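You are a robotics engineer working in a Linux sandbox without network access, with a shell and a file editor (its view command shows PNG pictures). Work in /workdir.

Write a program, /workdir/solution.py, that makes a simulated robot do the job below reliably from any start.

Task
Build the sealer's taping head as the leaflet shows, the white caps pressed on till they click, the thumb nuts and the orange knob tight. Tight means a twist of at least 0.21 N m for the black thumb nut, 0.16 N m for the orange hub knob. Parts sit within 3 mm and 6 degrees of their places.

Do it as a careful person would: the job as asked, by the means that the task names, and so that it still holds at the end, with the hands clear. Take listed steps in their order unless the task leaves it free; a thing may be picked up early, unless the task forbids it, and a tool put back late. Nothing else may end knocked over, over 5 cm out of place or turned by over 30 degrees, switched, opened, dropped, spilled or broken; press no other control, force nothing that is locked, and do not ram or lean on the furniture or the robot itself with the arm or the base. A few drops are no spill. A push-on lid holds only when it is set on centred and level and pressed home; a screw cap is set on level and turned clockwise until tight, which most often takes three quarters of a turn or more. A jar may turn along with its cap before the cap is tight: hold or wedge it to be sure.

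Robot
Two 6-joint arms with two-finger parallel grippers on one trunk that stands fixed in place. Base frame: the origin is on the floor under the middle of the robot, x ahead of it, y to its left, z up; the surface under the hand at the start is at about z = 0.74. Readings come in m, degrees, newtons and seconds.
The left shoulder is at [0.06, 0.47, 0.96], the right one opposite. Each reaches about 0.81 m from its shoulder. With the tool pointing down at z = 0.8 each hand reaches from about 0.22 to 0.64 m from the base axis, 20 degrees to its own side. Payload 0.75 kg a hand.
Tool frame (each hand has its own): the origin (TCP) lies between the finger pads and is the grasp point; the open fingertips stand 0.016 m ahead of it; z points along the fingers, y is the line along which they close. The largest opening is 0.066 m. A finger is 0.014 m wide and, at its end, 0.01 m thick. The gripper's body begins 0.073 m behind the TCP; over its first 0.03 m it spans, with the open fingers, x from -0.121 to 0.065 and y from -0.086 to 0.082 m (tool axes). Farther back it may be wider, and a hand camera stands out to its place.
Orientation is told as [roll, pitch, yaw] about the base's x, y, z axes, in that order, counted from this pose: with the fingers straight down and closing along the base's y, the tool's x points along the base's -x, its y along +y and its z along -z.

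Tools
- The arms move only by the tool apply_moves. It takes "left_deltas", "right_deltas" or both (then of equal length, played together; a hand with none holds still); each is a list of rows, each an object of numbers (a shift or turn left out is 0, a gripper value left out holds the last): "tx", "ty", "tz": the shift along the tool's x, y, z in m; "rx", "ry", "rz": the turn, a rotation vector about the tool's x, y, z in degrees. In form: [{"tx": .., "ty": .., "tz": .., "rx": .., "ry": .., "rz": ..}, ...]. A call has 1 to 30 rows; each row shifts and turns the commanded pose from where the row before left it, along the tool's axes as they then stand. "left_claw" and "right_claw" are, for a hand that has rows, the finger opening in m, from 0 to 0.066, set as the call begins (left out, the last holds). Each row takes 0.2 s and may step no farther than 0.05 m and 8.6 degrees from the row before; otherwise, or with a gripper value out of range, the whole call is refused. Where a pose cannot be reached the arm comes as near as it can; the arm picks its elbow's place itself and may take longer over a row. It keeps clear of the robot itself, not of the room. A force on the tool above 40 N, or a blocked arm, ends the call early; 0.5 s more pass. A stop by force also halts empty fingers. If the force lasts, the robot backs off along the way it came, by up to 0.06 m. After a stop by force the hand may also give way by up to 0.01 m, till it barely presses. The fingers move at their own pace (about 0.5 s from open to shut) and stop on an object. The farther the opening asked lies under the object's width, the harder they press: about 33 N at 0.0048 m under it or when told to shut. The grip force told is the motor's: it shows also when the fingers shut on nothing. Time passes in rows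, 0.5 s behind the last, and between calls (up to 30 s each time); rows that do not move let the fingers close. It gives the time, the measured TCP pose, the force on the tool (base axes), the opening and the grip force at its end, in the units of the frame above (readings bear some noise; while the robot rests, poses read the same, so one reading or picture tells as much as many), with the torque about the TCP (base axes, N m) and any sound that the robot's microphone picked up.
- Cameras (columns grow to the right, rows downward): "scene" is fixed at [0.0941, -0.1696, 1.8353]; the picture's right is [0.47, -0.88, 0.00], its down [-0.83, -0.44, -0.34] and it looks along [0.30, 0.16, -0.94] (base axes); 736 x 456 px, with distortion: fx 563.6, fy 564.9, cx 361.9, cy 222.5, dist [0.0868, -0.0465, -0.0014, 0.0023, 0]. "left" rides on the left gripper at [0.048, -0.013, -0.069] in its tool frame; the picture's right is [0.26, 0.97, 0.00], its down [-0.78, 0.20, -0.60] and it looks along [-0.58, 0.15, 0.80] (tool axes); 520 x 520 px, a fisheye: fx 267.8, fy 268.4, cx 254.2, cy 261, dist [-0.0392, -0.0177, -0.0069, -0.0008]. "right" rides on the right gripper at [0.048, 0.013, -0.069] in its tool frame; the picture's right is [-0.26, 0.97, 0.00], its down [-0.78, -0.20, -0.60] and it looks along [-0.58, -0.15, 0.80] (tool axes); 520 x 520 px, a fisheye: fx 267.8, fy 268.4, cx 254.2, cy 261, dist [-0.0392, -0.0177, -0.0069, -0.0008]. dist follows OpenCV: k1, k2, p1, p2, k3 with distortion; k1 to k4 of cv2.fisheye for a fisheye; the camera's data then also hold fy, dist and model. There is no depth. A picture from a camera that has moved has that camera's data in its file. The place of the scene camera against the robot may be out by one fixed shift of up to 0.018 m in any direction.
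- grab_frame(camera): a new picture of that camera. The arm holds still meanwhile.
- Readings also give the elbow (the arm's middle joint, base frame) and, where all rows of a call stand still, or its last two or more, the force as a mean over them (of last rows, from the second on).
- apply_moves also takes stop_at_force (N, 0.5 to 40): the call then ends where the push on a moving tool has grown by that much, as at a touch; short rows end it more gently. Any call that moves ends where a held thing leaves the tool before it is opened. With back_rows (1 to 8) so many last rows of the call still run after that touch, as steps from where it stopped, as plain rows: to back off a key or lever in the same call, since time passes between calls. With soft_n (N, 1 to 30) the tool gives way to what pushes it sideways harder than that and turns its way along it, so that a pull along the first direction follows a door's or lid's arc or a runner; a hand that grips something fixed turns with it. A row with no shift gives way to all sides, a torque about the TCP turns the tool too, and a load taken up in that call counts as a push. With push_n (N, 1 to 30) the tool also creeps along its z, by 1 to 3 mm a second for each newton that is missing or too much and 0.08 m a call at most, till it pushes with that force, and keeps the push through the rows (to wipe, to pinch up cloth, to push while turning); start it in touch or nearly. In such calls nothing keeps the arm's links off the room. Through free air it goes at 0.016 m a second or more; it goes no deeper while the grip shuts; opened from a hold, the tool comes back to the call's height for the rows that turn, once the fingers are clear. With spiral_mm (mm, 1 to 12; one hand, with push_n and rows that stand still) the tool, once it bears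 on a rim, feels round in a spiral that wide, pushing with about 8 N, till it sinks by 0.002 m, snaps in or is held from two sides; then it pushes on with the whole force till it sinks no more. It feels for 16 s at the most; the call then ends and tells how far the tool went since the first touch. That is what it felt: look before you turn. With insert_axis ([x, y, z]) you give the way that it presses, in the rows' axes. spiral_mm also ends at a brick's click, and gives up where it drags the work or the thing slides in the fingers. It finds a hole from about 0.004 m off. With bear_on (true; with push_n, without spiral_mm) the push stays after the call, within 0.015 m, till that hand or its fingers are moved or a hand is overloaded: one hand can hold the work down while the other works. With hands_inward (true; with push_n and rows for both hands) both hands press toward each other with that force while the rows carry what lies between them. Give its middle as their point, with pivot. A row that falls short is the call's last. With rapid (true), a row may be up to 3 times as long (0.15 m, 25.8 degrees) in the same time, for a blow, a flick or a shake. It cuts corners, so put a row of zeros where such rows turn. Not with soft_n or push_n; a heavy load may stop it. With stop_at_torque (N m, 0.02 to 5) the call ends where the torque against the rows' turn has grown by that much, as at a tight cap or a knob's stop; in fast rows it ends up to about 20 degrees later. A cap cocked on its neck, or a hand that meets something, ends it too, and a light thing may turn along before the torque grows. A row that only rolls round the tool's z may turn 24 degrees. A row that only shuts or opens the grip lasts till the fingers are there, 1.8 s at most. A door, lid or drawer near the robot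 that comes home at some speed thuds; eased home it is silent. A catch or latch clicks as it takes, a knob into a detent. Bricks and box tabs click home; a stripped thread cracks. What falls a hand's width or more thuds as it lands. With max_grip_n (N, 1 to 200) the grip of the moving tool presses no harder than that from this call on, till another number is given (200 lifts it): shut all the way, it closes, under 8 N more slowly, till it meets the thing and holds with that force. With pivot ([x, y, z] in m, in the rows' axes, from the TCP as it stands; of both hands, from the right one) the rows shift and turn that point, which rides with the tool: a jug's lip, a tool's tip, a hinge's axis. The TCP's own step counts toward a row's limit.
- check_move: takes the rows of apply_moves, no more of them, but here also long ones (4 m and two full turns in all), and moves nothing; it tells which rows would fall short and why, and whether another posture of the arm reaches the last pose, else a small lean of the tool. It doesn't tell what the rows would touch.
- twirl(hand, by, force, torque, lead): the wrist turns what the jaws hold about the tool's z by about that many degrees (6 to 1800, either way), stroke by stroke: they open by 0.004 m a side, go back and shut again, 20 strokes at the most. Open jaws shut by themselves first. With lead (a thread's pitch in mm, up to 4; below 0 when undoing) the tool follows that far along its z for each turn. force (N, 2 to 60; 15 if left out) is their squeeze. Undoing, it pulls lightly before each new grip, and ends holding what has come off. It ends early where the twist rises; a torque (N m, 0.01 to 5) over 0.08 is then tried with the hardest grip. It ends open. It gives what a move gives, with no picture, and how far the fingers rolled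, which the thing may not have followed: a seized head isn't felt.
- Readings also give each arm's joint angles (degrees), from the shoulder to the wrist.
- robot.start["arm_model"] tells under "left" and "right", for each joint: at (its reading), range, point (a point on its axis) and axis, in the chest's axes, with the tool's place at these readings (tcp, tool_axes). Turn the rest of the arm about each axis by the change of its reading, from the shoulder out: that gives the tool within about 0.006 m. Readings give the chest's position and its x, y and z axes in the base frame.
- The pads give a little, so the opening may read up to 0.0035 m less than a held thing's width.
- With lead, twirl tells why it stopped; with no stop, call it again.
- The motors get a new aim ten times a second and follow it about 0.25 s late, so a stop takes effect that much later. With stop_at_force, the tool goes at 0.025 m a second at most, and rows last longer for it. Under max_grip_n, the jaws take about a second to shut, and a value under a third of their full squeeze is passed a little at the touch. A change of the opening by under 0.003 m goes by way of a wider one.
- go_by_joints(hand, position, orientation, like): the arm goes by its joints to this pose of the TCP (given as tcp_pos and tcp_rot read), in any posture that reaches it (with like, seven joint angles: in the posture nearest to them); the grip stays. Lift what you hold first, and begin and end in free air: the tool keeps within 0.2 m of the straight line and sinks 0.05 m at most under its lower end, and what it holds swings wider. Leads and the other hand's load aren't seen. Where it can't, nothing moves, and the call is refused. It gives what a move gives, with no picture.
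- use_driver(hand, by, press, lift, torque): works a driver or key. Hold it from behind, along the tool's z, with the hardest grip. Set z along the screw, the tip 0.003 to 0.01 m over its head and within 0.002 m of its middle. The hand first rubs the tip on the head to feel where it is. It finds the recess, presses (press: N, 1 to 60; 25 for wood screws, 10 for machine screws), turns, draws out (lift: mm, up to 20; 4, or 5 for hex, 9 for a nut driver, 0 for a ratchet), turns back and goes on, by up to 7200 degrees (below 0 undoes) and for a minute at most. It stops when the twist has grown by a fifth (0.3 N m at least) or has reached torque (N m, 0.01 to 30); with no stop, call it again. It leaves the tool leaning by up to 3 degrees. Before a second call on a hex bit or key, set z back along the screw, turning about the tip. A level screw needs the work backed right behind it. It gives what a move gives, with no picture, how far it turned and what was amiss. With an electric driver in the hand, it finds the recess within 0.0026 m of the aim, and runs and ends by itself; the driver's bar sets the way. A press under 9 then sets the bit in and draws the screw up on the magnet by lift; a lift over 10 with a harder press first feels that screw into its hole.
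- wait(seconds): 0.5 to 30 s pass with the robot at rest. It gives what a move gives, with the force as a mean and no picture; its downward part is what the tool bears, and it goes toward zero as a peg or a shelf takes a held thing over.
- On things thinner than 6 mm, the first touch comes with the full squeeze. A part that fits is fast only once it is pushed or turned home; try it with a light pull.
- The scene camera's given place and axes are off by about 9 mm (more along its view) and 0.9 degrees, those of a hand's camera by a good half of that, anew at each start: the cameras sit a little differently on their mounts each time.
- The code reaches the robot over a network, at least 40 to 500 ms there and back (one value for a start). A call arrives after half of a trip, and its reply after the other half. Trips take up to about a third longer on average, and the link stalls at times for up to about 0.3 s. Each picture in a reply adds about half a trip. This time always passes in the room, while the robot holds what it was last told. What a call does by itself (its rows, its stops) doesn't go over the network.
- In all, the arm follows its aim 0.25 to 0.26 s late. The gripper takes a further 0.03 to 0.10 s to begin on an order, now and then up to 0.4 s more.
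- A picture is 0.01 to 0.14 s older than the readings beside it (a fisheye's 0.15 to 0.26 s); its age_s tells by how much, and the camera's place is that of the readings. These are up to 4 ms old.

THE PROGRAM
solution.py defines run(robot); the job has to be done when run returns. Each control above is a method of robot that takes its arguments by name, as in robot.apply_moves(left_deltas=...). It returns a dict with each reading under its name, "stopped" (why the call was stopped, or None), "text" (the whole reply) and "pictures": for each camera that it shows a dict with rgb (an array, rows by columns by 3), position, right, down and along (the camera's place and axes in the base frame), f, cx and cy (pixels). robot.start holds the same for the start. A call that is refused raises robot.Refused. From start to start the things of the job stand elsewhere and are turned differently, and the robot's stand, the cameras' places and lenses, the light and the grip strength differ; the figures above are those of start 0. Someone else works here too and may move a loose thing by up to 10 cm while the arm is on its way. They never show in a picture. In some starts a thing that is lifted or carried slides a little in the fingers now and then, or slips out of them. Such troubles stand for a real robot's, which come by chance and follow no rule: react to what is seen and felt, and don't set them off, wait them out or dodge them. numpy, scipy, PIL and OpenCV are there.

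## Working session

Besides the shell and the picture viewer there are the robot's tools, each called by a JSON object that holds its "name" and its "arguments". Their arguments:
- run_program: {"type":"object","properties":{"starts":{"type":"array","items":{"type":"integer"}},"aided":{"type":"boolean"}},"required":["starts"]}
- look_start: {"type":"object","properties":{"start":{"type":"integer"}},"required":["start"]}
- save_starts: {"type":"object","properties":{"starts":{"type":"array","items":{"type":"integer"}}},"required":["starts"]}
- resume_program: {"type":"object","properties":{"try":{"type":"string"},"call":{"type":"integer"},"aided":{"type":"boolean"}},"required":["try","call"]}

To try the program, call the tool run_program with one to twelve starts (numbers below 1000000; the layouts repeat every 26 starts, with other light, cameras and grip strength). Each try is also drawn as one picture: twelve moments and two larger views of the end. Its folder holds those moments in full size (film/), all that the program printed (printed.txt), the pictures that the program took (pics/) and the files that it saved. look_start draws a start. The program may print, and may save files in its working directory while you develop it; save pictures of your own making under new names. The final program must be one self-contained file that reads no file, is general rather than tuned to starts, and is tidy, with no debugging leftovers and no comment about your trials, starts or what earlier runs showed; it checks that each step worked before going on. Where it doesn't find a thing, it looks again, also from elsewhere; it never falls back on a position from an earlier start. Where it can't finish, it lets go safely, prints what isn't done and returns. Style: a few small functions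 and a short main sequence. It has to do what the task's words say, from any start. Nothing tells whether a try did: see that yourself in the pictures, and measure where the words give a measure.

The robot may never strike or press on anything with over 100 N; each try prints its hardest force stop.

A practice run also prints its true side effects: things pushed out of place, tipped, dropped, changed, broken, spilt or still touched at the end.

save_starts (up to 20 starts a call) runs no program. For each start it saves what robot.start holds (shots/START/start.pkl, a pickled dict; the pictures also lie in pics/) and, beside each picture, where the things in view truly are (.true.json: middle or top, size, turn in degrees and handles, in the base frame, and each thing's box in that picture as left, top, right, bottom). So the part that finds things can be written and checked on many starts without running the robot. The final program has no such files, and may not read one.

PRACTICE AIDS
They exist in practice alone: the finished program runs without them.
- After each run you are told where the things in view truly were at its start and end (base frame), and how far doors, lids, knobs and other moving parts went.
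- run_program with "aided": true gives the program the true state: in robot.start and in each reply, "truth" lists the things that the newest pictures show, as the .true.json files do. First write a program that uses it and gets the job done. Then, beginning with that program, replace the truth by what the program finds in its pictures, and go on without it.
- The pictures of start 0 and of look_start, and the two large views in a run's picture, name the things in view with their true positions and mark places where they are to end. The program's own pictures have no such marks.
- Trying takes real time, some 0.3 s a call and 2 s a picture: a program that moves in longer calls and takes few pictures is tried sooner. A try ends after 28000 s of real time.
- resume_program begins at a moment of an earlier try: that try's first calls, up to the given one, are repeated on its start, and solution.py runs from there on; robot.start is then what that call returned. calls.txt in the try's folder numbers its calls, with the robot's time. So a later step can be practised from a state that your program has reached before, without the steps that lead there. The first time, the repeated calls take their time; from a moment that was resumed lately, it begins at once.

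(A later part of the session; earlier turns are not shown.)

```bash
cd /workdir; cat dev/exp1.py; echo ------; cat dev/exp2.py; echo -----; ./tw.sh 025_start129; ls runs/025_start129 | grep -v '^v' | head -60; cat tw.sh
```

```text
def run(robot):
    bench,_=load_state('/workdir/runs/019_start93/state0203.pkl',robot); P=builtins.print
    seat=bench.stages[1][2]; move=next_move(bench,seat,[]); approach(bench,move); pick(move); arm=move.arm
    wrap(None,'sinks',lambda arm,seat,*a:(Dev.calls,on_seat(seat,arm)),lambda r,s,arm,seat,*a:P('   sinks',r,Dev.calls-s[0],f1(s[1]),f1(on_seat(seat,arm)),FT(arm)))
    offset=inv(seat.T)@move.target
    for off in [(0,0),(1.3,0),(-1.3,0),(0,1.5),(0,-1.5),(1,1.5),(-1.3,-1.3),(0,0)]:
        above=aim_at(bench,arm,seat,offset)
        if above is None: P(off,'blocked')
        else: P(off,slip_on(arm,seat,pose(seat.T[:3,:2]@off)@above,0),'yaw %.1f'%yaw_of(seat.T))
        arm.rise(25)
------
def jump(arm,q):
    T=tool_of(arm.side,q)
    arm.call('go_by_joints',hand=arm.side,position=list(T[:3,3]/1000),orientation=list(Rotation.from_matrix(T[:3,:3]@DOWN).as_euler('xyz',degrees=True)),like=arm.readings[arm.side+'_joint angles'])
    arm.aim=q
def resync(arm):
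    a=arm.tool; t=Dev.t; jump(arm,arm.q-friction(arm.side,arm.q).mean(0)); L('RESYNC',Dev.t-t,f1((arm.tool-a)[:3,3]),FT(arm))
def roll(arm,deg,n,**o):
    arm.call('apply_moves',**{arm.side+'_deltas':[dict(rz=deg/n)]*n+[{}]*2},**o); arm.aim=arm.aim+np.eye(6)[5]*deg
def curve(arm,step,n,tag):
    q0=arm.q[5]; out=[]
    for k in range(n):
        roll(arm,step,1); out.append('%.1f:%.2f'%(arm.q[5]-q0,arm.readings[arm.side+'_torque'][2]))
        if arm.readings['stopped']: break
    L('CURVE',tag,'gap %.1f'%arm.gap,FT(arm),' '.join(out)); resync(arm)
def run(robot):
  try:
    bench,_=load_state('/workdir/runs/012_start2/state0247.pkl',robot)
    HOLDS['nut']=HOLDS['nut']._replace(slant=0)
    for n,seat in enumerate([s for s in bench.seats if s.kind=='nut']):
        moves=[plan_move(bench.arms,bench.terrain(t),bench.spots(t),t,seat.T,seat.entry) for t in bench.loose('nut')]
        move=min(moves,key=lambda m:m.cost); arm=move.arm; L('MOVE',describe(move.thing),move.cost,move.final,arm.side)
        if not move.final: carry_out(bench,move); moves=[plan_move(bench.arms,bench.terrain(t),bench.spots(t),t,seat.T,seat.entry) for t in bench.loose('nut')]; move=min(moves,key=lambda m:m.cost); arm=move.arm
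        offset=inv(seat.T)@move.target
        pick(bench,move); aim_at(bench,arm,seat,offset)
        arm.slide(raised(arm.tool,seat.entry-3-height_on(seat,arm)),3,free=False); L('H',height_on(seat,arm))
        if n==1: arm.press(8,spiral_mm=3); L('H',height_on(seat,arm)); resync(arm)
        for k in range(3):
            arm.slide(raised(arm.tool,3),3,free=False); L('PULL',height_on(seat,arm),FT(arm))
        resync(arm); let_go(arm); yaw=yaw_of(arm.tool)+180
        def at(z,yaw=yaw): return pose(put(seat.T,(0,0,z)),turn('z',yaw)@DOWN)
        arm.rise(30); bench.look_at_work(arm); arm.descend(at(7.5+11+(6,9,9)[n])); arm.settle(at(7.5+11+(6,9,9)[n]),1)
        for k in range(4):
            t=Dev.t; a=arm.tool
            arm.call('twirl',hand=arm.side,by=1800,force=(15,10,20)[n],torque=.3,lead=1.25)
            L('TWIRL',Dev.t-t,P6(inv(a)@arm.tool),'h',(inv(seat.T)@arm.tool)[:3,3],arm.q,arm.readings['stopped'],[l for l in arm.readings['text'].split('\n') if not l.startswith(STD)])
            if 'no stop' not in arm.readings['text'] and k>0: break
        resync(arm); arm.rise(30); arm.set_gap(40); arm.slide(at(55),still=4); bench.look_at_work(arm)
        for ahead in (7,10,13):
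            arm.set_gap(36); arm.descend(at(11+ahead)); arm.settle(at(11+ahead),1); L('AT',(inv(seat.T)@arm.tool)[:3,3])
            if ahead==7:
                curve(arm,2,3,'free cw'); curve(arm,-2,3,'free ccw'); arm.set_gap(0); curve(arm,-1.5,12,'undo'); arm.set_gap(36); arm.settle(at(11+ahead),1)
            arm.set_gap(0); curve(arm,2,20,'cw %d'%ahead); arm.set_gap(36); arm.slide(at(11+ahead+5))
        arm.rise(60); bench.scene[bench.scene.index(move.thing)]=seat.part; bench.look_at_work(arm)
  except Exception: L(traceback.format_exc()); print(traceback.format_exc()[-300:])
-----
129 nut l g19.9 n8  idle1 11 14 15 10 14 10 13 9 12 16 *0 14 9 14 10 10 16 *8 11 13 28 *12 *9 19 *11 *13 *10 16 *16 *14 *13 *14 *16 *13 *14 *14 *16 *13 *15 *14 *16 *16 *15 *15 *14 *13 *16 *18 *14 *12 *17 *11 *13 *14 *15
129 nut r g20.5 n14  idle6 3 9 10 11 3 6 10 10 7 4 28 *37 *33 *32
129 nut r g20.8 n14  idle1 9 5 4 7 7 7 8 5 4 9 23 *21 *18 *21 *20 *17 *18 *23 *18 *22 *26
129 knob  g n4  idle-2 15 1 16 4 18 5 15 2 15 5 17 3 15 4 16 3 16 4 14 3 15 1 15 6 15 2 10 15 9 3 57 42 37 44
calls.txt
film
film.png
log.txt
moves.pkl
pics
printed.txt
snaps.pkl
solution.py
state0063.pkl
state0091.pkl
state0143.pkl
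state0197.pkl
state0249.pkl
state0296.pkl
state0328.pkl
state0396.pkl
state0429.pkl
state0455.pkl
state0482.pkl
state0510.pkl
state0542.pkl
state0567.pkl
state0694.pkl
state0982.pkl
state1108.pkl
state1254.pkl
state1281.pkl
state1304.pkl
stock0063.pkl
#!/bin/bash
# tw.sh run... : twists of each tightening
for r in "$@"; do awk -v r=${r#*start} '/TIGHTEN/{s=""; g=""; h=""} /_claw=0.0 max_grip_n=200/{for(i=1;i<=NF;i++) if($i=="grip") g=$(i+1); h=substr($4,1,1)} /stroke n/{v=$NF; v=(v=="nan"?"nan":sprintf("%d",v*100)); if($5=="200") s=s" *"v; else if($5=="None") s=s" idle"v; else {s=s" "v; n=$4}} /DONE (nut|knob)/{print r,$4,h,"g"g,n,s}' runs/$r/log.txt; done
```

```bash
cd /workdir; cat src/i_bench.py; cat src/b_parts.py
```

```text
# ---------------------------------------------------------------- the bench and what lies on it

# Poses of the left hand (x, y, z, yaw, tilt; the right one's are their mirror images) that show the plate and the table.
PLATE_VIEWS = [(330, 90, 960, 0, 0), (400, 0, 960, -45, 20), (430, 140, 930, -90, 0), (400, 200, 920, -60, 35),
               (420, 60, 930, 20, 25), (520, 90, 960, -20, 20), (330, 260, 960, 0, 0)]
TABLE_VIEWS = [(520, 260, 960, 0, 5), (640, 240, 960, -20, 30), (660, 420, 960, 0, 22), (660, 600, 960, 0, 22),
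               (520, 600, 960, 0, 0), (520, 430, 960, 0, 0), (330, 430, 960, 0, 0), (330, 600, 960, 0, 0)]
# Poses round a place (beyond it and to its left, as seen from the shoulder, and yaw) that show it from several sides.
ROUND_VIEWS = [(-40, 0, 0), (-140, 70, -25), (-30, 110, -55), (-140, -70, 25), (-30, -110, 55)]


def view_pose(arm, x, y, z, yaw, tilt):
    side = np.sign(SHOULDER[arm.side][1])
    return pose((x, side * y, z), turn('z', side * yaw) @ turn('y', -tilt) @ DOWN)


class Seat:
    """A part's place on its hosts, and how far it slides down its post to get there."""

    def __init__(self, kind, hosts, xyz, entry, yaw=0):
        self.kind, self.hosts, self.entry, self.local = kind, hosts, entry, pose(xyz, turn('z', yaw))
        self.part, self.done, self.presses = Thing(kind, self.T), False, 0
        self.part.loose = False

    @property
    def T(self):
        if self.kind != 'link':
            return self.hosts[0].T @ self.local
        left, right = (put(host.T, (at, 0, 14)) for host, at in zip(self.hosts, (BLACK_PIN_AT, BLUE_PIN_AT)))
        return pose((left + right) / 2, turn('z', np.degrees(np.arctan2(*(left - right)[1::-1]))))

    def yaw_of(self, T):
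        return yaw_of(inv(self.T) @ T)


def leaflet_steps(plate):
    """The seats of all parts in the leaflet's order, in stages after each of which the swing arms are set straight."""
    swings = [Seat(kind, [plate], (*at, 16), 55.7, yaw)
              for kind, at, yaw in zip(('black arm', 'blue arm'), PIVOTS, (212, 148))]
    black, blue = ([seat.part] for seat in swings)
    riders = [Seat('link', black + blue, (0, 0, 0), 14.5),
              Seat('red roller', black, (AXLE_AT, 0, 6), 51.6), Seat('black roller', blue, (AXLE_AT, 0, 6), 51.6),
              *(Seat('cap', swing, (AXLE_AT, 0, 58), 7.6) for swing in (black, blue))]
    rest = [*(Seat(f'{colour} roller', [plate], (*at, 16), 55.6) for colour, at in zip(('white', 'brass', 'white'), AXLES)),
            *(Seat('tube', [plate], (*at, 16), 71.7) for at in POSTS),
            Seat('cover', [plate], (0, 0, 76), 11.7),
            *(Seat('nut', [plate], (*at, 80), 7.7) for at in POSTS),
            Seat('hub', [plate], (*MAST, 16), 75.5), Seat('roll', [plate], (*MAST, 20), 41.2),
            Seat('knob', [plate], (*MAST, 81.6), 9.9)]
    return [swings, riders, rest]


class Bench:
    """The two arms, the scene (all things known, with their poses) and the seats of the parts."""

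    def __init__(self, robot):
        readings = dict(robot.start)
        self.arms = [Arm(robot, side, readings) for side in SHOULDER]
        self.scene, self.phantoms, self.stages, self.plate, self.on_table = [], [], [], None, None

    @property
    def seats(self):
        return sum(self.stages, [])

    def terrain(self, *without):
        return Terrain([thing for thing in self.scene if thing not in without])

    def planner(self, thing, without=(), newcomers=()):
        others = [other for other in self.scene if other not in (thing, *without)]
        return Planner(self.arms, Terrain([*others, *newcomers]), thing)

    def spots(self, thing, without=(), keep_clear=()):
        """Free places for the thing on the table, away from the work."""
        taken = [other for other in self.scene + [seat.part for seat in self.seats] if other not in (thing, *without)]
        return Spots(Terrain(taken), self.on_table, thing, keep_clear)

    def forget(self, thing):
        self.scene = [other for other in self.scene if other is not thing]

    def park(self, arm):
        if length(arm.tool[:3, 3] - arm.home[:3, 3]) > 40:
            arm.travel(arm.home, self.terrain(arm.held))

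    def go(self, arm, T, gap=None):
        """Takes an arm to a pose once the other one is out of its way."""
        self.park(self.arms[arm is self.arms[0]])
        arm.travel(T, self.terrain(arm.held), gap)

    def visit(self, arm, viewpoints):
        """Takes the open hand to one viewpoint after the other, leaving out those that it cannot get to."""
        missed = 0
        for T in viewpoints:
            arm.fix, T = np.eye(4), within_reach(arm.side, T)
            try:
                self.go(arm, raised(T, max(self.terrain().lift(T[None], arm.outline(66))[0], 0)), 66)
                yield arm
            except Mishap:
                missed += 1
                if missed == len(viewpoints):
                    raise

    def tour(self, place, arm=None):
        """Takes a hand, the nearer one unless one is given, to viewpoints round a place."""
        arm, viewpoints = arm or self.arms[int(place[1] < 0)], []
        shoulder = SHOULDER[arm.side][:2]
        bearing = turn('z', np.degrees(np.arctan2(*(place[:2] - shoulder)[::-1])))
        for beyond, left, yaw in ROUND_VIEWS:
            spot = place[:2] + bearing[:2, :2] @ (beyond, left * np.sign(shoulder[1]))
            spot[0] = max(spot[0], 230, 60 + np.sqrt(max(250 ** 2 - (spot - shoulder)[1] ** 2, 0)))
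            lean = turn('y', -25 * ramp(length(spot - shoulder), 500, 680))
            viewpoints.append(pose((*spot, 920), bearing @ lean @ turn('z', yaw * np.sign(shoulder[1])) @ DOWN))
        return self.visit(arm, viewpoints)

    def learn_from(self, arm, view):
        """Improves the arm's model, and the plate's place, by a view of the plate."""
        plate = self.plate if arm.model.sightings else first_sight_of_plate(view)
        if plate and view.at(view.clear, view.pixels(put(plate.T, plate.shape.rims[::5, :3]))).mean() > .3:
            information = fit_camera(view, [plate], [], (10, 10, 10, 2, 2, 2), 20)
            if support([plate], [view], [])[0] > .35:
                self.plate = self.plate or plate
                self.scene = [self.plate]
                arm.model.add_sighting(view.q, inv(plate.T) @ view.T, information)
                calibrate([a.model for a in self.arms if a.model.sightings], self.plate, False)

    def survey(self):
        """Learns both arms' errors and finds the plate and all else on the table."""
        seen = []
        for arm in self.arms:
            arm.jump(joints_of(arm.side, arm.home))
        for arm in self.arms:
            for shift in np.array(((0, 0, 0, 0, 0), (-30, -40, 20, 15, 0), (30, 40, 20, -15, 0))):
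                for _ in self.visit(arm, [view_pose(arm, *spot + shift) for spot in PLATE_VIEWS]):
                    seen.append((arm, arm.look()))
                    self.learn_from(*seen[-1])
                if len(arm.model.sightings) > 3:
                    break
            else:
                raise Unfinished('the base plate was not found')
            seen += [(arm, arm.look()) for _ in self.visit(arm, [view_pose(arm, *spot) for spot in TABLE_VIEWS])]
        for arm, view in seen:
            view.T = arm.model.tool(view.q) @ arm.model.mount
        self.stages = leaflet_steps(self.plate)
        self.on_table = take_stock([view for _, view in seen], self.scene)

    def review(self, views):
        """Forgets the loose things that the views should show and do not, and looks for all that is missing."""
        for thing in [thing for thing in self.scene if thing.loose]:
            near = [view for view in views_of(thing, views) if length(thing.centre - view.eye) < 350]
            score, count = support([thing], near, self.scene, 3) if len(near) > 2 else (1, 0)
            if count > 60 and score < .2:
                self.forget(thing)
        take_stock(views, self.scene, self.on_table, self.phantoms)

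    def search_near(self, place):
        self.review([arm.look() for arm in self.tour(place)])

    def search_all(self):
        """Looks over the whole table again, from other places than before."""
        shift = np.random.uniform((-40, -40, 0, -25, 0), (0, 40, 0, 25, 0))
        self.review([arm.look() for arm in self.arms
                     for _ in self.visit(arm, [view_pose(arm, *spot + shift) for spot in PLATE_VIEWS + TABLE_VIEWS])])

    def relocate(self, thing):
        """Forgets a thing and looks for it: round its last place, then all over the table."""
        self.forget(thing)
        count = sum(other.kind == thing.kind for other in self.scene)
        self.search_near(thing.centre)
        if sum(other.kind == thing.kind for other in self.scene) <= count:
            self.search_all()

    def loose(self, kind):
        """The loose things of a kind; searches for them if none is known."""
        for searches_left in (2, 1, 0):
            things = [thing for thing in self.scene if thing.kind == kind and thing.loose]
            if things:
                return things
            if searches_left:
                self.search_all()
        raise Unfinished(f'no {kind} was found')

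    def look_at_work(self, arm):
        """Takes a picture, and measures in it how the hand holds what it holds and where the hand is."""
        view = arm.look()
        if arm.held and not arm.check_grip(view):
            raise Mishap(f'the {arm.held.kind} is not held as it should be')
        start, covers = view.T, [seat.part for seat in self.seats if seat.kind == 'cover' and seat.done]
        fit_camera(view, [self.plate, *covers], self.scene, (2, 2, 2, .3, .3, .3), 5)
        arm.fix = view.T @ inv(start) @ arm.fix
        if arm.held:
            arm.held.T = view.T @ inv(start) @ arm.held.T
        return view

    def measure_swings(self, views):
        """Finds how far the swing arms, with all that rides on them, are turned on their pivots."""
        for pivot, swing in ((seat, seat.part) for seat in self.stages[0]):
            riders = [seat.part for seat in self.seats if seat.hosts == [swing] and seat.part in self.scene]
            if swing in self.scene and support([swing, *riders], views, self.scene)[1] > 40:
                search_fit([swing, *riders], views, self.scene, (.4, .4, .02, .01, .01, 3), swing.T,
                           [pose(rot=turn('z', yaw)) for yaw in (-12, -9, -6, -3, 3, 6, 9, 12)])
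                play = (swing.T - pivot.T)[:2, 3]
                swing.T = pivot.T @ pose(rot=turn('z', pivot.yaw_of(swing.T)))
                swing.T[:2, 3] += unit(play) * min(length(play), .9)
        for seat in self.stages[1]:
            seat.part.T = seat.T


# ---------------------------------------------------------------- the parts, each with z = 0 at its foot

TABLE = 740
POSTS = [(38, 134), (38, -134), (-39, 12)]
AXLES = [(37, 58), (27, 0), (33, -58)]
PIVOTS = [(-15, 100), (-15, -100)]
MAST = (135, -30)
AXLE_AT, BLACK_PIN_AT, BLUE_PIN_AT, LINK_HOLE_AT = 85, -32, 34.5, 103


def roller(colour, radius, height, bore, *more):
    return Shape(Solid(colour, radius, 0, height), Solid('hole', bore, 0, height), *more)


def rubber_roller(colour):
    return Shape(Solid(colour, 24, 1.2, 48.8), Solid('bush', 10.4, 0, 50), Solid('hole', 5.6, 0, 50))


def swing_arm(colour, pin):
    tail = min(pin, 0)
    return Shape(Solid(colour, 8.9, 0, 5.8, (AXLE_AT + tail) / 2, 0, (AXLE_AT - tail) / 2),
                 Solid(colour, 10.9, 0, 55.8), Solid('hole', 5.8, 0, 55.8),
                 Solid('steel', 4.9, 6, 57.6, AXLE_AT), Solid('steel', 2.7, 58, 65.6, AXLE_AT),
                 Solid('steel', 5.8, 6, 13.8, pin), Solid('steel', 2.9, 14, 28.5, pin))


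SHAPES = {
    'plate': Shape(
        Solid('yellow', 8, 12.3, 15.8, 0, 0, 47, 142), Solid('grey', 1, 0, 11.8, 0, 0, 49, 179),
        Solid('grey', 8, 12, 15.8, 102, -30, 46, 14), Solid('steel', 3.8, 16, 91.5, *MAST),
        *(Solid('steel', 3.8, 16, 87.7, *at) for at in POSTS),
        *(Solid('steel', 3.9, 16, 71.6, *at) for at in AXLES),
        *(Solid('steel', 4.9, 16, 71.7, *at) for at in PIVOTS),
        *(Solid('steel', 2.4, 16, 25.4, x, side * y) for x, y in ((-28, 74.5), (-43.5, 99.5)) for side in (1, -1)),
        *(Solid('steel', 2, 16, 20.2, 3, side * 160.5, 6, 13.5) for side in (1, -1))),
    'board': Shape(Solid('wood', .5, 0, 9.5, 0, 0, 164, 99),
                   *(Solid('wood', 2.6, 9.5, 27.5, x, y) for x in (0, 66, 132) for y in (-66, 0, 66) if x or y > 0)),
    'leaflet': Shape(Solid('white', .5, 0, 1, 0, 0, 149.5, 209.5)),
    'rack': Shape(*(Solid('white', 1, 0, 15.3, x, 0, 6, 84) for x in (65, -65)), Solid('white', .5, 0, 4, 0, 0, 60, 11.3)),
    'cover': Shape(
        Solid('yellow', 8, 0, 3.8, 0, 0, 47, 142), Solid('ruddy', 6, 4, 16, 10), Solid('ruddy', 10.9, 16, 33.6, 10),
        Solid('bush', 1, 3.5, 3.9, -27, -79, 12, 33), *(Solid('hole', 4.6, 0, 3.8, *at) for at in POSTS)),
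    'roll': Shape(Solid('brown', 57.9, 0, 48), Solid('core', 40.5, 0, 48), Solid('hole', 37.6, 0, 48)),
    'hub': Shape(Solid('black', 44.9, 0, 3.6), Solid('black', 10.9, 3.6, 65.4), Solid('hole', 4.4, 0, 65.4),
                 *(Solid('black', 2, 3.6, 45.2, *turn('z', a)[:2, 0] * 22, 13, 0, a) for a in (90, 210, 330))),
    'black arm': swing_arm('black', BLACK_PIN_AT),
    'blue arm': swing_arm('blue', BLUE_PIN_AT),
    'link': Shape(Solid('grey', 8.9, 0, 8.8, 0, 0, LINK_HOLE_AT),
                  *(Solid('hole', 4.2, 0, 8.8, side * LINK_HOLE_AT) for side in (1, -1))),
    'red roller': rubber_roller('red'),
    'black roller': rubber_roller('black'),
    'brass roller': roller('brass', 13.8, 53.3, 4.7),
    'white roller': roller('white', 11.9, 53.6, 4.6),
    'knob': Shape(Solid('orange', 17, 7, 19), Solid('orange', 9.4, 0, 7), Solid('hole', 4.3, 0, 19),
                  *(Solid('orange', 6, 7, 18.2, *turn('z', a)[:2, 0] * 13.4) for a in range(0, 360, 60))),
    'nut': Shape(Solid('black', 13.6, 6.5, 15.7), Solid('black', 8.9, 0, 6.5), Solid('hole', 4.2, 0, 15.7)),
    'cap': Shape(Solid('white', 8.9, 0, 12.1), Solid('hole', 3.6, 0, 8)),
    'tube': roller('steel', 7.9, 59.6, 4.4)}
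```

```bash
cd /workdir; ./tw.sh $(ls runs | grep -E '^0(19|2[0-5])') 2>/dev/null | grep nut | sed -E 's/idle(-?[0-9]+).* ([0-9]+|nan) \*/idle\1 ... \2 */' | cut -c1-170; sed -n 1,60p src/d_hand.py; grep -n "def best_stroke" -A28 src/g_plan.py
```

```text
78 nut l g33.1 n14  idle0 ... 34 *66 *51 *57
78 nut r g33.7 n14  idle0 ... 28 *31 *42 *40
78 nut l g33.1 n14  idle5 ... 47 *40 *37 *36
88 nut l g23.9 n14  idle3 ... 47 *50 *48 *51
88 nut r g24.0 n14  idle2 ... 37 *28 *36 *32
88 nut l g24.0 n10  idle4 ... 55 *45 *46 *45
95 nut l g32.5 n14  idle2 ... nan *26 *27 *27
95 nut r g32.5 n14  idle2 ... 23 *36 *37 *39
95 nut r g33.4 n14  idle2 ... 28 *46 *45 *49
29 nut l g33.1 n9  idle2 ... 47 *32 *36 *37
29 nut r g32.7 n14  idle-2 ... 36 *41 *46 *43
29 nut r g32.8 n14  idle-4 ... 28 *41 *40 *39
32 nut l g33.2 n14  idle6 ... nan *27 *26 *30 *27 *28 *28 *30 *33 *33
32 nut r g32.9 n14  idle-3 ... nan *34 *36 *37
32 nut l g33.2 n11  idle4 ... 33 *56 *52 *50
41 nut r g30.2 n10  idle8 ... 23 *38 *37 *39
41 nut r g30.3 n14  idle6 ... 47 *32 *32 *28 *28 *27 *25
41 nut r g29.4 n14  idle4 ... 32 *31 *34 *36
51 nut l g32.8 n8  idle4 ... 44 *32 *31 *36
51 nut r g33.1 n14  idle0 ... nan *37 *36 *34
51 nut r g32.9 n14  idle2 ... 27 *27 *28 *31
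126 nut l g33.2 n14  idle0 ... 38 *28 *27 *24 *26
126 nut r g32.9 n14  idle6 ... 31 *51 *44 *44
126 nut l g32.8 n14  idle4 ... 32 *52 *43 *38
128 nut l g33.1 n14  idle5 ... nan *46 *61 *48
128 nut r g33.1 n14  idle-1 ... 28 *32 *28 *26
128 nut r g33.3 n14  idle1 ... 25 *35 *40 *39
129 nut l g19.9 n8  idle1 ... 16 *16 *14 *13 *14 *16 *13 *14 *14 *16 *13 *15 *14 *16 *16 *15 *15 *14 *13 *16 *18 *14 *12 *17 *11 *13 *14 *15
129 nut r g20.5 n14  idle6 ... 28 *37 *33 *32
129 nut r g20.8 n14  idle1 ... 23 *21 *18 *21 *20 *17 *18 *23 *18 *22 *26


# ---------------------------------------------------------------- the hand, in tool axes

def line(a, b, n):
    return np.linspace(a, b, n, dtype=float)


def cage(*levels):
    """Points on the edges of a tapering box, whose levels are (z, x from, x to, y from, y to)."""
    rings = np.array([[(x0, y0, z), (x1, y0, z), (x1, y1, z), (x0, y1, z)] for z, x0, x1, y0, y1 in levels], float)
    return np.vstack([line(rings, np.roll(rings, 1, 1), 5).reshape(-1, 3), line(rings[1:], rings[:-1], 5).reshape(-1, 3)])


FINGER = [cage((16.3, -1.5, 8.5, 0, 1.5), (-35, -19, 19, 4.5, 23)),
          cage((-35, -19, 19, 4.5, 23), (-42, -22, 27, 5, 25), (-54, -26, 28, 6, 27), (-73, -26, 22, 6, 27))]
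FINGER_EDGES = [line((-2.3, .2, 13.9), (-22.6, 5.55, -45), 30), line((8.9, 2.2, 14.2), (18.5, 22, -32.4), 30),
                line((.5, 0, 16.3), (6.5, 0, 16.3), 5)]


def both_fingers(points, gap):
    return [(points + (0, gap / 2, 0)) * (1, side, 1) for side in (1, -1)]


def finger_edges(eye, gap):
    """Points on the outline of the open fingers, with outward normals."""
    points, normals = [], []
    for edge in FINGER_EDGES:
        for run, inner in zip(both_fingers(edge, gap), both_fingers(np.array((2, 5, -12)), gap)):
            normal = unit(np.cross(run - eye, run[-1] - run[0]))
            points.append(run)
            normals.append(normal * np.sign(((run - inner) * normal).sum(1))[:, None])
    return np.vstack(points), np.vstack(normals)


def true_mount(view, told, gap):
    """The camera's true pose on the tool, found from where it sees the open fingers."""
    view.T, black = told, COLOURS['black'][view.code]
    points, normals = finger_edges(view.eye, gap)
    shift, steps = np.zeros(3), np.indices((11, 11, 11)).reshape(3, -1).T - 5
    for size in (3, 1):
        shifts = shift + size * steps
        inside, outside = (view.at(black, view.pixels(points + side * size * normals - shifts[:, None]))
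                           for side in (-.7, .7))
        shift = shifts[np.argsort((outside - inside).mean(1))[:5]].mean(0)
    start = pose(shift) @ told

    def look(motion, span):
        view.T = inv(motion) @ start
        points, normals = finger_edges(view.eye, gap)
        found = trace(view, points, normals, np.full(len(points), 'black'), np.full(len(points), True), span)
        return found._replace(points=put(motion, points))

    return inv(align(look, pose(start[:3, 3]), (5, 5, 5, .2, .2, .2), 10)[0]) @ start


def blank_hand(view, tool, gap, only_front=False):
    """Masks the fingers in a view; only their front faces hide what is held between them."""
    parts = [part[part[:, 0] > 8] if only_front else part for part in FINGER]
    view.blank([put(tool, points) for part in parts for points in both_fingers(part, gap)], 3)
355:def best_stroke(arms, terrain, screw, hold, gap):
356-    """The arm and the tool poses, a spin apart, with which a screw is best turned clockwise in strokes."""
357-    grasps, extra = grasps_of(hold)
358-    cost = grasp_costs(arms, terrain, screw, raised(screw.T @ grasps, -1), 25, [gap])[0] + extra
359-    counts = np.arange(1, 15)[:, None, None, None]
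360-    cost = np.cumsum([np.roll(cost, k, -1) for k in range(len(counts))], 0) / counts + 12 / np.maximum(counts - 1.5, .01)
361-    if np.isinf(cost[2:].min()):
362-        raise Unfinished(f'the hands cannot turn the {screw.kind}')
363-    last, arm, way, k = np.unravel_index(cost.argmin(), cost.shape)
364-    return arms[arm], screw.T @ grasps[way, (k - np.arange(last + 1)) % len(hold.spins)]
```

```bash
cd /workdir; awk '$1>=694 && $1<=982' runs/025_start129/log.txt | cut -c1-190 | sed -n '1,60p'; echo ...; awk '$1>=930 && $1<=982' runs/025_start129/log.txt | cut -c1-190
```

```text
 694 1856.7   cam v694 moved [0.2 -0.2 -0.3][0.17 -0.02 -0.02] sup 0.41/350
 694 1856.7   fit cover v694 moved [-0.7 0.6 0.3][0.4 -0.4 0.2] sup 0.56/406 at [479.2 -99.6 833.1] 
 694 1856.7 DONE cover
 694 1856.7 MOVE nut(352 36 748 t0L s1.00) left cost 0.9 open 45 tilt 20>20 tcp [-2.1 0.6 23.0] final [518.4 33.8 820.0]
 695 1864.7    r free n23 to [300.0 -560.0 1020.0] miss [-1.6 0.0 -2.1][-0.3 0.5 0.2] F[8.1 -1.8 1.0] T[-0.06 -0.27 -0.01]
 697 1872.9    l free n26 to [350.1 35.6 844.1] miss [3.8 -3.4 1.3][-0.6 -0.5 -0.0] F[-3.9 7.9 1.7] T[0.27 0.03 0.00]
 698 1872.9   fit nut v698 moved [-0.0 0.3 0.6][0.0 -0.0 0.0] sup 0.52/102 at [352.3 35.9 748.4] 
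 699 1876.2    l free n4 to [350.0 35.9 786.7] miss [1.2 -1.6 3.5][-0.6 -0.2 0.2] F[1.1 -1.9 3.3] T[0.23 0.15 0.07]
 700 1876.2   fit nut v700 moved [0.1 0.0 0.0][-0.0 0.0 -0.0] sup 0.47/98 at [352.4 36.0 748.4] 
 701 1878.8    l free n1 to [350.1 36.0 789.2] miss [0.2 0.2 -0.5][0.0 -0.2 -0.0] F[1.2 -1.2 1.7] T[-0.19 0.01 0.04]
 702 1880.7    l touch n3 to [350.2 36.1 776.1] miss [0.8 -1.3 0.8][-0.4 -0.1 -0.0] F[-0.2 0.6 3.3] T[0.23 0.14 0.12]
 703 1882.7    l touch n3 to [350.1 36.0 763.5] miss [0.4 -0.1 1.7][-0.1 -0.3 -0.1] F[0.4 -1.0 3.3] T[0.24 0.16 0.09]
 704 1884.2   call left_claw=0.0 max_grip_n=200 gap 26.5 grip 19.7 F[-1.4 2.6 3.4] T[-0.25 0.01 -0.07] 
 704 1884.2  AIM_AT
 705 1889.8    l free n16 to [518.4 33.8 853.7] miss [1.9 3.4 -1.6][0.7 0.1 0.5] F[-14.7 14.9 -1.2] T[-0.13 -0.22 0.01]
 706 1889.8   fit nut v706 moved [-0.2 0.7 -0.1][-0.3 1.3 0.2] sup 0.46/107 at [520.6 37.9 860.5] 
 706 1889.8   cam v706 moved [-0.8 -0.9 1.0][0.46 0.03 0.22] sup 0.43/138 0.66/188
 707 1893.2    l free n3 to [518.4 33.8 839.7] miss [2.0 1.3 1.1][0.2 0.1 -0.0] F[16.1 -15.1 -0.7] T[0.21 0.21 0.03]
 708 1893.2   fit nut v708 moved [-0.0 0.2 0.0][0.0 0.3 -0.1] sup 0.44/106 at [520.5 35.4 849.1] 
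 708 1893.2   cam v708 moved [-0.1 -0.3 0.3][0.12 -0.02 -0.01] sup 0.44/119 0.63/163
 709 1895.7    l touch n2 to [518.4 33.8 831.7] miss [0.4 0.1 2.1][-0.1 0.1 0.0] F[16.3 -14.7 -1.0] T[0.17 0.25 0.05]
 709 1895.7  START_THREAD 0 [0.4 0.1 13.8]
 709 1895.7   lined 0.8 [0.4 0.1 2.1]
 710 1897.3    l touch n1 to [518.9 33.9 830.6] miss [-0.9 -1.6 0.7][-0.1 -0.3 -0.1] F[3.8 -2.7 3.7] T[0.13 0.20 0.04]
 711 1898.6    l touch n1 to [519.6 35.0 828.6] miss [-1.2 -2.8 1.2][-0.1 -0.4 -0.4] F[4.3 -6.7 9.4] T[0.32 0.26 0.01]
 711 1898.6   pushed to [518.4 32.2 829.8] F[4.3 -6.7 9.4] T[0.32 0.26 0.01]
 712 1902.3    l touch n7 to [518.4 32.2 827.3] miss [0.3 -1.0 2.3][-0.2 -0.5 -0.5] F[-12.9 9.4 1.0] T[-0.23 -0.30 0.07]
 713 1904.2    l touch n1 to [518.7 31.2 833.6] miss [-0.2 -0.1 -3.8][0.0 -0.1 -0.1] F[16.0 -16.3 -7.1] T[-0.04 -0.06 -0.01]
 714 1905.8    l touch n1 to [518.7 31.2 837.6] miss [-0.4 0.1 -7.7][0.1 -0.1 -0.2] F[7.9 -9.3 -15.1] T[-0.33 -0.32 0.10]
 714 1905.8   -> True [-0.1 -2.4 9.9] F[7.9 -9.3 -15.1] T[-0.33 -0.32 0.10]
 715 1907.3  EXAMINE
 716 1911.1    l free n9 to [489.4 61.3 920.0] miss [-1.2 0.3 1.1][0.1 -0.2 0.2] F[4.8 -4.5 -4.3] T[-0.17 -0.18 0.00]
 717 1911.1   cam v717 moved [0.7 -0.3 -0.4][0.15 0.14 -0.00] sup 0.46/380 0.60/145
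 717 1911.1   fit nut v717 moved [0.7 0.3 7.0][-0.2 1.0 0.0] sup 0.53/103 at [519.3 33.4 834.9] 
 717 1911.1 ON nut
 717 1911.1  TIGHTEN
 717 1911.1  REACH_FOR
 718 1917.5    l free n16 to [512.3 36.1 882.1] miss [-0.9 -1.2 2.2][-0.1 -0.2 -0.0] F[-15.9 18.4 -1.1] T[-0.16 -0.16 -0.08]
 719 1917.5   cam v719 moved [0.3 -0.8 -0.8][0.08 -0.00 0.10] sup 0.39/183 0.88/54
 720 1920.2    l free n2 to [515.0 32.9 866.1] miss [-0.3 -1.5 1.1][-0.1 -0.1 -0.3] F[-14.6 15.4 -0.2] T[0.19 0.19 0.07]
 721 1922.2    l touch n3 to [514.8 32.2 854.6] miss [0.2 -0.0 -0.7][-0.2 -0.2 0.0] F[1.6 -3.0 4.3] T[0.12 0.20 0.06]
 722 1924.1    l touch n3 to [515.0 32.9 842.1] miss [0.2 -0.5 1.4][-0.1 -0.1 -0.1] F[-0.9 -0.4 4.1] T[0.14 0.18 0.12]
 723 1926.4    l touch n3 to [515.4 35.6 842.1] miss [1.1 -0.4 -1.3][0.2 -0.3 0.2] F[13.4 -13.3 -2.6] T[0.19 0.13 0.01]
 725 1930.9    l free n4 to [515.0 32.9 842.1] miss [-1.3 2.4 -4.0][0.4 0.3 -0.0] F[-15.2 18.2 0.0] T[-0.26 -0.10 -0.09]
 726 1932.6    l free n1 to [515.0 32.9 842.1] miss [-0.5 0.7 -1.7][0.3 0.1 0.3] F[-15.6 17.6 -0.4] T[-0.23 -0.09 -0.09]
 726 1932.6   stroke n4 None -> 0.01
 727 1934.2   call left_claw=0.0 max_grip_n=26 gap 27.1 grip 20.2 F[-1.7 1.2 1.7] T[0.08 -0.05 0.05] 
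 728 1940.0    l touch n7 to [518.5 37.3 842.1] miss [-0.2 -0.6 -2.1][0.5 -0.2 -0.2] F[-16.5 9.6 -2.2] T[0.03 -0.24 0.11]
 730 1946.2    l free n8 to [515.0 32.9 842.1] miss [0.6 1.0 0.1][-0.1 0.1 -0.0] F[-15.0 17.9 0.4] T[-0.24 -0.09 -0.10]
 730 1946.2   stroke n8 26 -> 0.11
 731 1947.8   call left_claw=0.0 max_grip_n=26 gap 27.1 grip 20.0 F[-12.8 15.5 0.0] T[-0.38 -0.16 -0.13] 
 732 1952.5    l touch n7 to [518.5 37.3 842.1] miss [-0.0 -2.1 -0.0][-0.1 -0.3 -0.1] F[-15.4 7.6 -0.3] T[0.00 -0.26 0.14]
 734 1958.8    l free n8 to [515.0 32.9 842.1] miss [0.2 0.3 0.8][0.3 0.0 -0.0] F[-14.9 18.3 0.1] T[-0.21 -0.07 -0.11]
 734 1958.8   stroke n8 26 -> 0.14
 735 1960.4   call left_claw=0.0 max_grip_n=26 gap 26.4 grip 20.2 F[4.8 -6.7 4.9] T[0.21 0.26 0.07] 
 736 1964.6    l touch n7 to [518.5 37.3 842.1] miss [-0.1 -1.4 0.3][-0.1 -0.4 -0.0] F[-15.4 8.9 1.3] T[-0.01 -0.29 0.15]
 738 1971.1    l free n8 to [515.0 32.9 842.1] miss [-0.5 1.0 -1.2][-0.0 -0.1 -0.0] F[-14.4 18.1 0.1] T[-0.26 -0.07 -0.09]
 738 1971.1   stroke n8 26 -> 0.15
 739 1972.6   call left_claw=0.0 max_grip_n=26 gap 27.0 grip 19.9 F[-13.5 14.9 0.1] T[-0.33 -0.19 -0.10] 
 740 1977.2    l touch n7 to [518.5 37.3 842.1] miss [0.1 -0.3 -0.9][0.5 -0.2 0.1] F[-18.6 11.8 0.2] T[0.00 -0.17 0.10]
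...
 931 2457.8    l free n4 to [515.0 32.9 842.1] miss [0.3 2.9 1.4][-0.1 -0.2 -0.1] F[-14.6 17.1 0.3] T[-0.23 -0.07 -0.09]
 932 2459.6    l free n1 to [515.0 32.9 843.5] miss [-0.7 1.5 -2.4][0.5 0.2 0.3] F[-10.4 12.0 0.4] T[-0.11 -0.13 -0.07]
 933 2461.4    l free n1 to [515.0 32.9 841.2] miss [-1.0 0.8 -4.0][0.2 0.1 -0.5] F[8.7 -13.6 10.6] T[0.05 0.16 0.00]
 934 2463.2    l free n1 to [515.0 32.9 842.1] miss [1.2 1.3 -0.9][0.1 0.4 0.2] F[-16.5 17.3 0.5] T[-0.14 -0.19 -0.10]
 934 2463.2   stroke n4 200 -> 0.15
 935 2464.7   call left_claw=0.0 max_grip_n=200 gap 26.5 grip 20.1 F[-6.9 7.9 -0.5] T[-0.03 -0.28 -0.03] 
 936 2467.0    l touch n3 to [515.4 35.6 842.1] miss [-2.1 -0.7 -0.3][0.1 0.2 0.3] F[13.8 -15.9 -2.8] T[0.22 0.14 0.14]
 938 2471.5    l free n4 to [515.0 32.9 842.1] miss [-0.3 0.9 -0.3][0.0 0.2 0.0] F[-14.8 17.5 0.6] T[-0.25 -0.06 -0.10]
 938 2471.5   stroke n4 200 -> 0.14
 939 2473.1   call left_claw=0.0 max_grip_n=200 gap 26.9 grip 20.2 F[1.1 -1.4 1.2] T[0.01 0.14 0.10] 
 940 2475.4    l touch n3 to [515.4 35.6 842.1] miss [-1.9 -0.9 0.7][0.0 -0.1 0.3] F[12.7 -15.2 -3.5] T[0.24 0.12 0.13]
 942 2480.3    l free n4 to [515.0 32.9 842.1] miss [-0.0 0.1 0.2][-0.0 -0.1 0.1] F[-15.2 18.2 0.1] T[-0.24 -0.09 -0.06]
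 942 2480.3   stroke n4 200 -> 0.13
 943 2481.9   call left_claw=0.0 max_grip_n=200 gap 26.8 grip 20.1 F[9.7 -13.5 4.9] T[0.12 0.23 0.10] 
 944 2484.2    l touch n3 to [515.4 35.6 842.1] miss [-2.0 -0.9 0.7][-0.1 -0.0 0.3] F[13.2 -15.0 -3.3] T[0.24 0.12 0.16]
 946 2488.7    l free n4 to [515.0 32.9 842.1] miss [0.9 0.8 -0.2][-0.0 -0.1 0.2] F[-14.7 18.3 0.9] T[-0.24 -0.06 -0.08]
 946 2488.7   stroke n4 200 -> 0.16
 947 2490.3   call left_claw=0.0 max_grip_n=200 gap 26.9 grip 20.5 F[-9.8 13.1 -0.2] T[-0.32 -0.21 -0.10] 
 948 2492.7    l touch n3 to [515.4 35.6 842.1] miss [-1.4 -1.0 0.1][-0.1 -0.0 0.5] F[12.7 -15.8 -1.3] T[0.23 0.12 0.18]
 950 2497.4    l free n4 to [515.0 32.9 842.1] miss [0.0 -0.6 -0.5][0.0 -0.2 -0.1] F[-14.9 17.3 -0.1] T[-0.21 -0.05 -0.05]
 950 2497.4   stroke n4 200 -> 0.18
 951 2499.0   call left_claw=0.0 max_grip_n=200 gap 27.0 grip 20.4 F[-11.7 15.2 0.1] T[-0.35 -0.22 -0.08] 
 952 2501.4    l touch n3 to [515.4 35.6 842.1] miss [-2.2 -0.7 0.2][-0.0 0.0 0.4] F[12.9 -14.7 -2.0] T[0.22 0.15 0.14]
 954 2506.2    l free n4 to [515.0 32.9 842.1] miss [-0.8 0.0 0.1][-0.0 0.0 -0.1] F[-14.8 16.5 0.2] T[-0.23 -0.06 -0.12]
 954 2506.2   stroke n4 200 -> 0.14
 955 2507.7   call left_claw=0.0 max_grip_n=200 gap 26.8 grip 19.8 F[0.8 -0.2 2.8] T[0.20 0.22 0.20] 
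 956 2510.1    l touch n3 to [515.4 35.6 842.1] miss [-2.0 -0.5 1.1][-0.2 -0.2 0.3] F[13.6 -15.7 -2.8] T[0.23 0.11 0.12]
 958 2514.8    l free n4 to [515.0 32.9 842.1] miss [0.5 0.4 -0.5][0.0 0.0 0.4] F[-15.3 18.8 -0.7] T[-0.27 -0.12 -0.06]
 958 2514.8   stroke n4 200 -> 0.12
 959 2516.4   call left_claw=0.0 max_grip_n=200 gap 26.7 grip 20.1 F[-11.2 13.7 0.4] T[-0.41 -0.15 -0.07] 
 960 2518.7    l touch n3 to [515.4 35.6 842.1] miss [-1.6 -1.1 0.0][-0.1 -0.1 0.4] F[12.5 -14.5 -1.7] T[0.19 0.12 0.17]
 962 2523.5    l free n4 to [515.0 32.9 842.1] miss [0.4 -0.2 -0.1][0.3 -0.1 -0.2] F[-15.2 18.0 -0.4] T[-0.25 -0.06 -0.06]
 962 2523.5   stroke n4 200 -> 0.17
 963 2525.0   call left_claw=0.0 max_grip_n=200 gap 26.5 grip 20.2 F[6.5 -6.5 4.5] T[0.25 0.25 0.15] 
 964 2527.4    l touch n3 to [515.4 35.6 842.1] miss [-1.8 -0.7 0.4][-0.2 -0.1 0.0] F[13.4 -15.4 -3.2] T[0.26 0.08 0.11]
 966 2532.1    l free n4 to [515.0 32.9 842.1] miss [-0.4 -0.7 0.2][-0.1 -0.1 -0.0] F[-14.7 18.6 1.1] T[-0.27 -0.07 -0.12]
 966 2532.1   stroke n4 200 -> 0.11
 967 2533.7   call left_claw=0.0 max_grip_n=200 gap 26.6 grip 19.8 F[-13.3 16.6 0.0] T[-0.38 -0.22 -0.07] 
 968 2536.1    l touch n3 to [515.4 35.6 842.1] miss [-1.4 -1.1 1.1][-0.0 -0.0 0.2] F[13.9 -15.9 -3.0] T[0.21 0.10 0.13]
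 970 2540.9    l free n4 to [515.0 32.9 842.1] miss [0.1 1.2 -0.5][0.1 0.1 -0.1] F[-15.3 17.6 -1.0] T[-0.23 -0.10 -0.12]
 971 2542.7    l free n1 to [515.0 32.9 841.6] miss [1.0 0.3 0.9][-0.1 -0.1 -0.0] F[-14.7 17.8 -0.1] T[-0.20 -0.17 -0.10]
 971 2542.7   stroke n4 200 -> 0.13
 972 2544.3   call left_claw=0.0 max_grip_n=200 gap 26.9 grip 19.4 F[-12.5 14.6 0.3] T[-0.40 -0.13 -0.07] 
 973 2546.7    l touch n3 to [515.4 35.6 842.1] miss [-1.3 -1.3 1.1][-0.0 0.0 0.5] F[14.2 -16.0 -1.6] T[0.22 0.11 0.14]
 975 2551.5    l free n4 to [515.0 32.9 842.1] miss [-0.0 -0.8 0.0][0.1 0.2 0.1] F[-15.9 17.7 -0.3] T[-0.17 -0.16 -0.09]
 975 2551.5   stroke n4 200 -> 0.14
 976 2553.1   call left_claw=0.0 max_grip_n=200 gap 26.5 grip 19.9 F[-4.5 5.0 1.3] T[-0.15 0.17 0.00] 
 977 2555.4    l touch n3 to [515.4 35.6 842.1] miss [-0.9 -1.4 0.6][-0.1 -0.1 0.2] F[12.2 -15.8 -3.1] T[0.21 0.10 0.15]
 979 2560.2    l free n4 to [515.0 32.9 842.1] miss [-0.7 0.3 0.6][-0.1 0.0 0.2] F[-15.1 17.2 -0.8] T[-0.22 -0.12 -0.07]
 979 2560.2   stroke n4 200 -> 0.15
 979 2560.2  EXAMINE
 980 2561.8    l free n2 to [504.1 46.0 870.8] miss [-1.7 -1.5 3.2][-0.2 -0.0 -0.2] F[14.5 -16.6 -0.3] T[0.14 0.10 0.02]
 981 2567.5    l free n16 to [489.4 61.3 920.0] miss [0.0 1.6 2.2][0.0 -0.4 -0.3] F[15.3 -14.1 0.9] T[0.20 0.15 -0.03]
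 982 2567.5   cam v982 moved [0.9 0.2 -0.4][0.10 0.14 -0.01] sup 0.47/383 0.60/145
 982 2567.5   fit nut v982 moved [0.3 0.4 0.2][-0.2 0.8 0.0] sup 0.50/104 at [519.0 33.7 828.0] 
 982 2567.5 DONE nut
 982 2567.5 MOVE nut(387 -363 757 t0L s0.59) right cost 0.2 open 45 tilt 0>0 tcp [1.4 1.4 20.0] final [517.7 -234.2 820.0]
```

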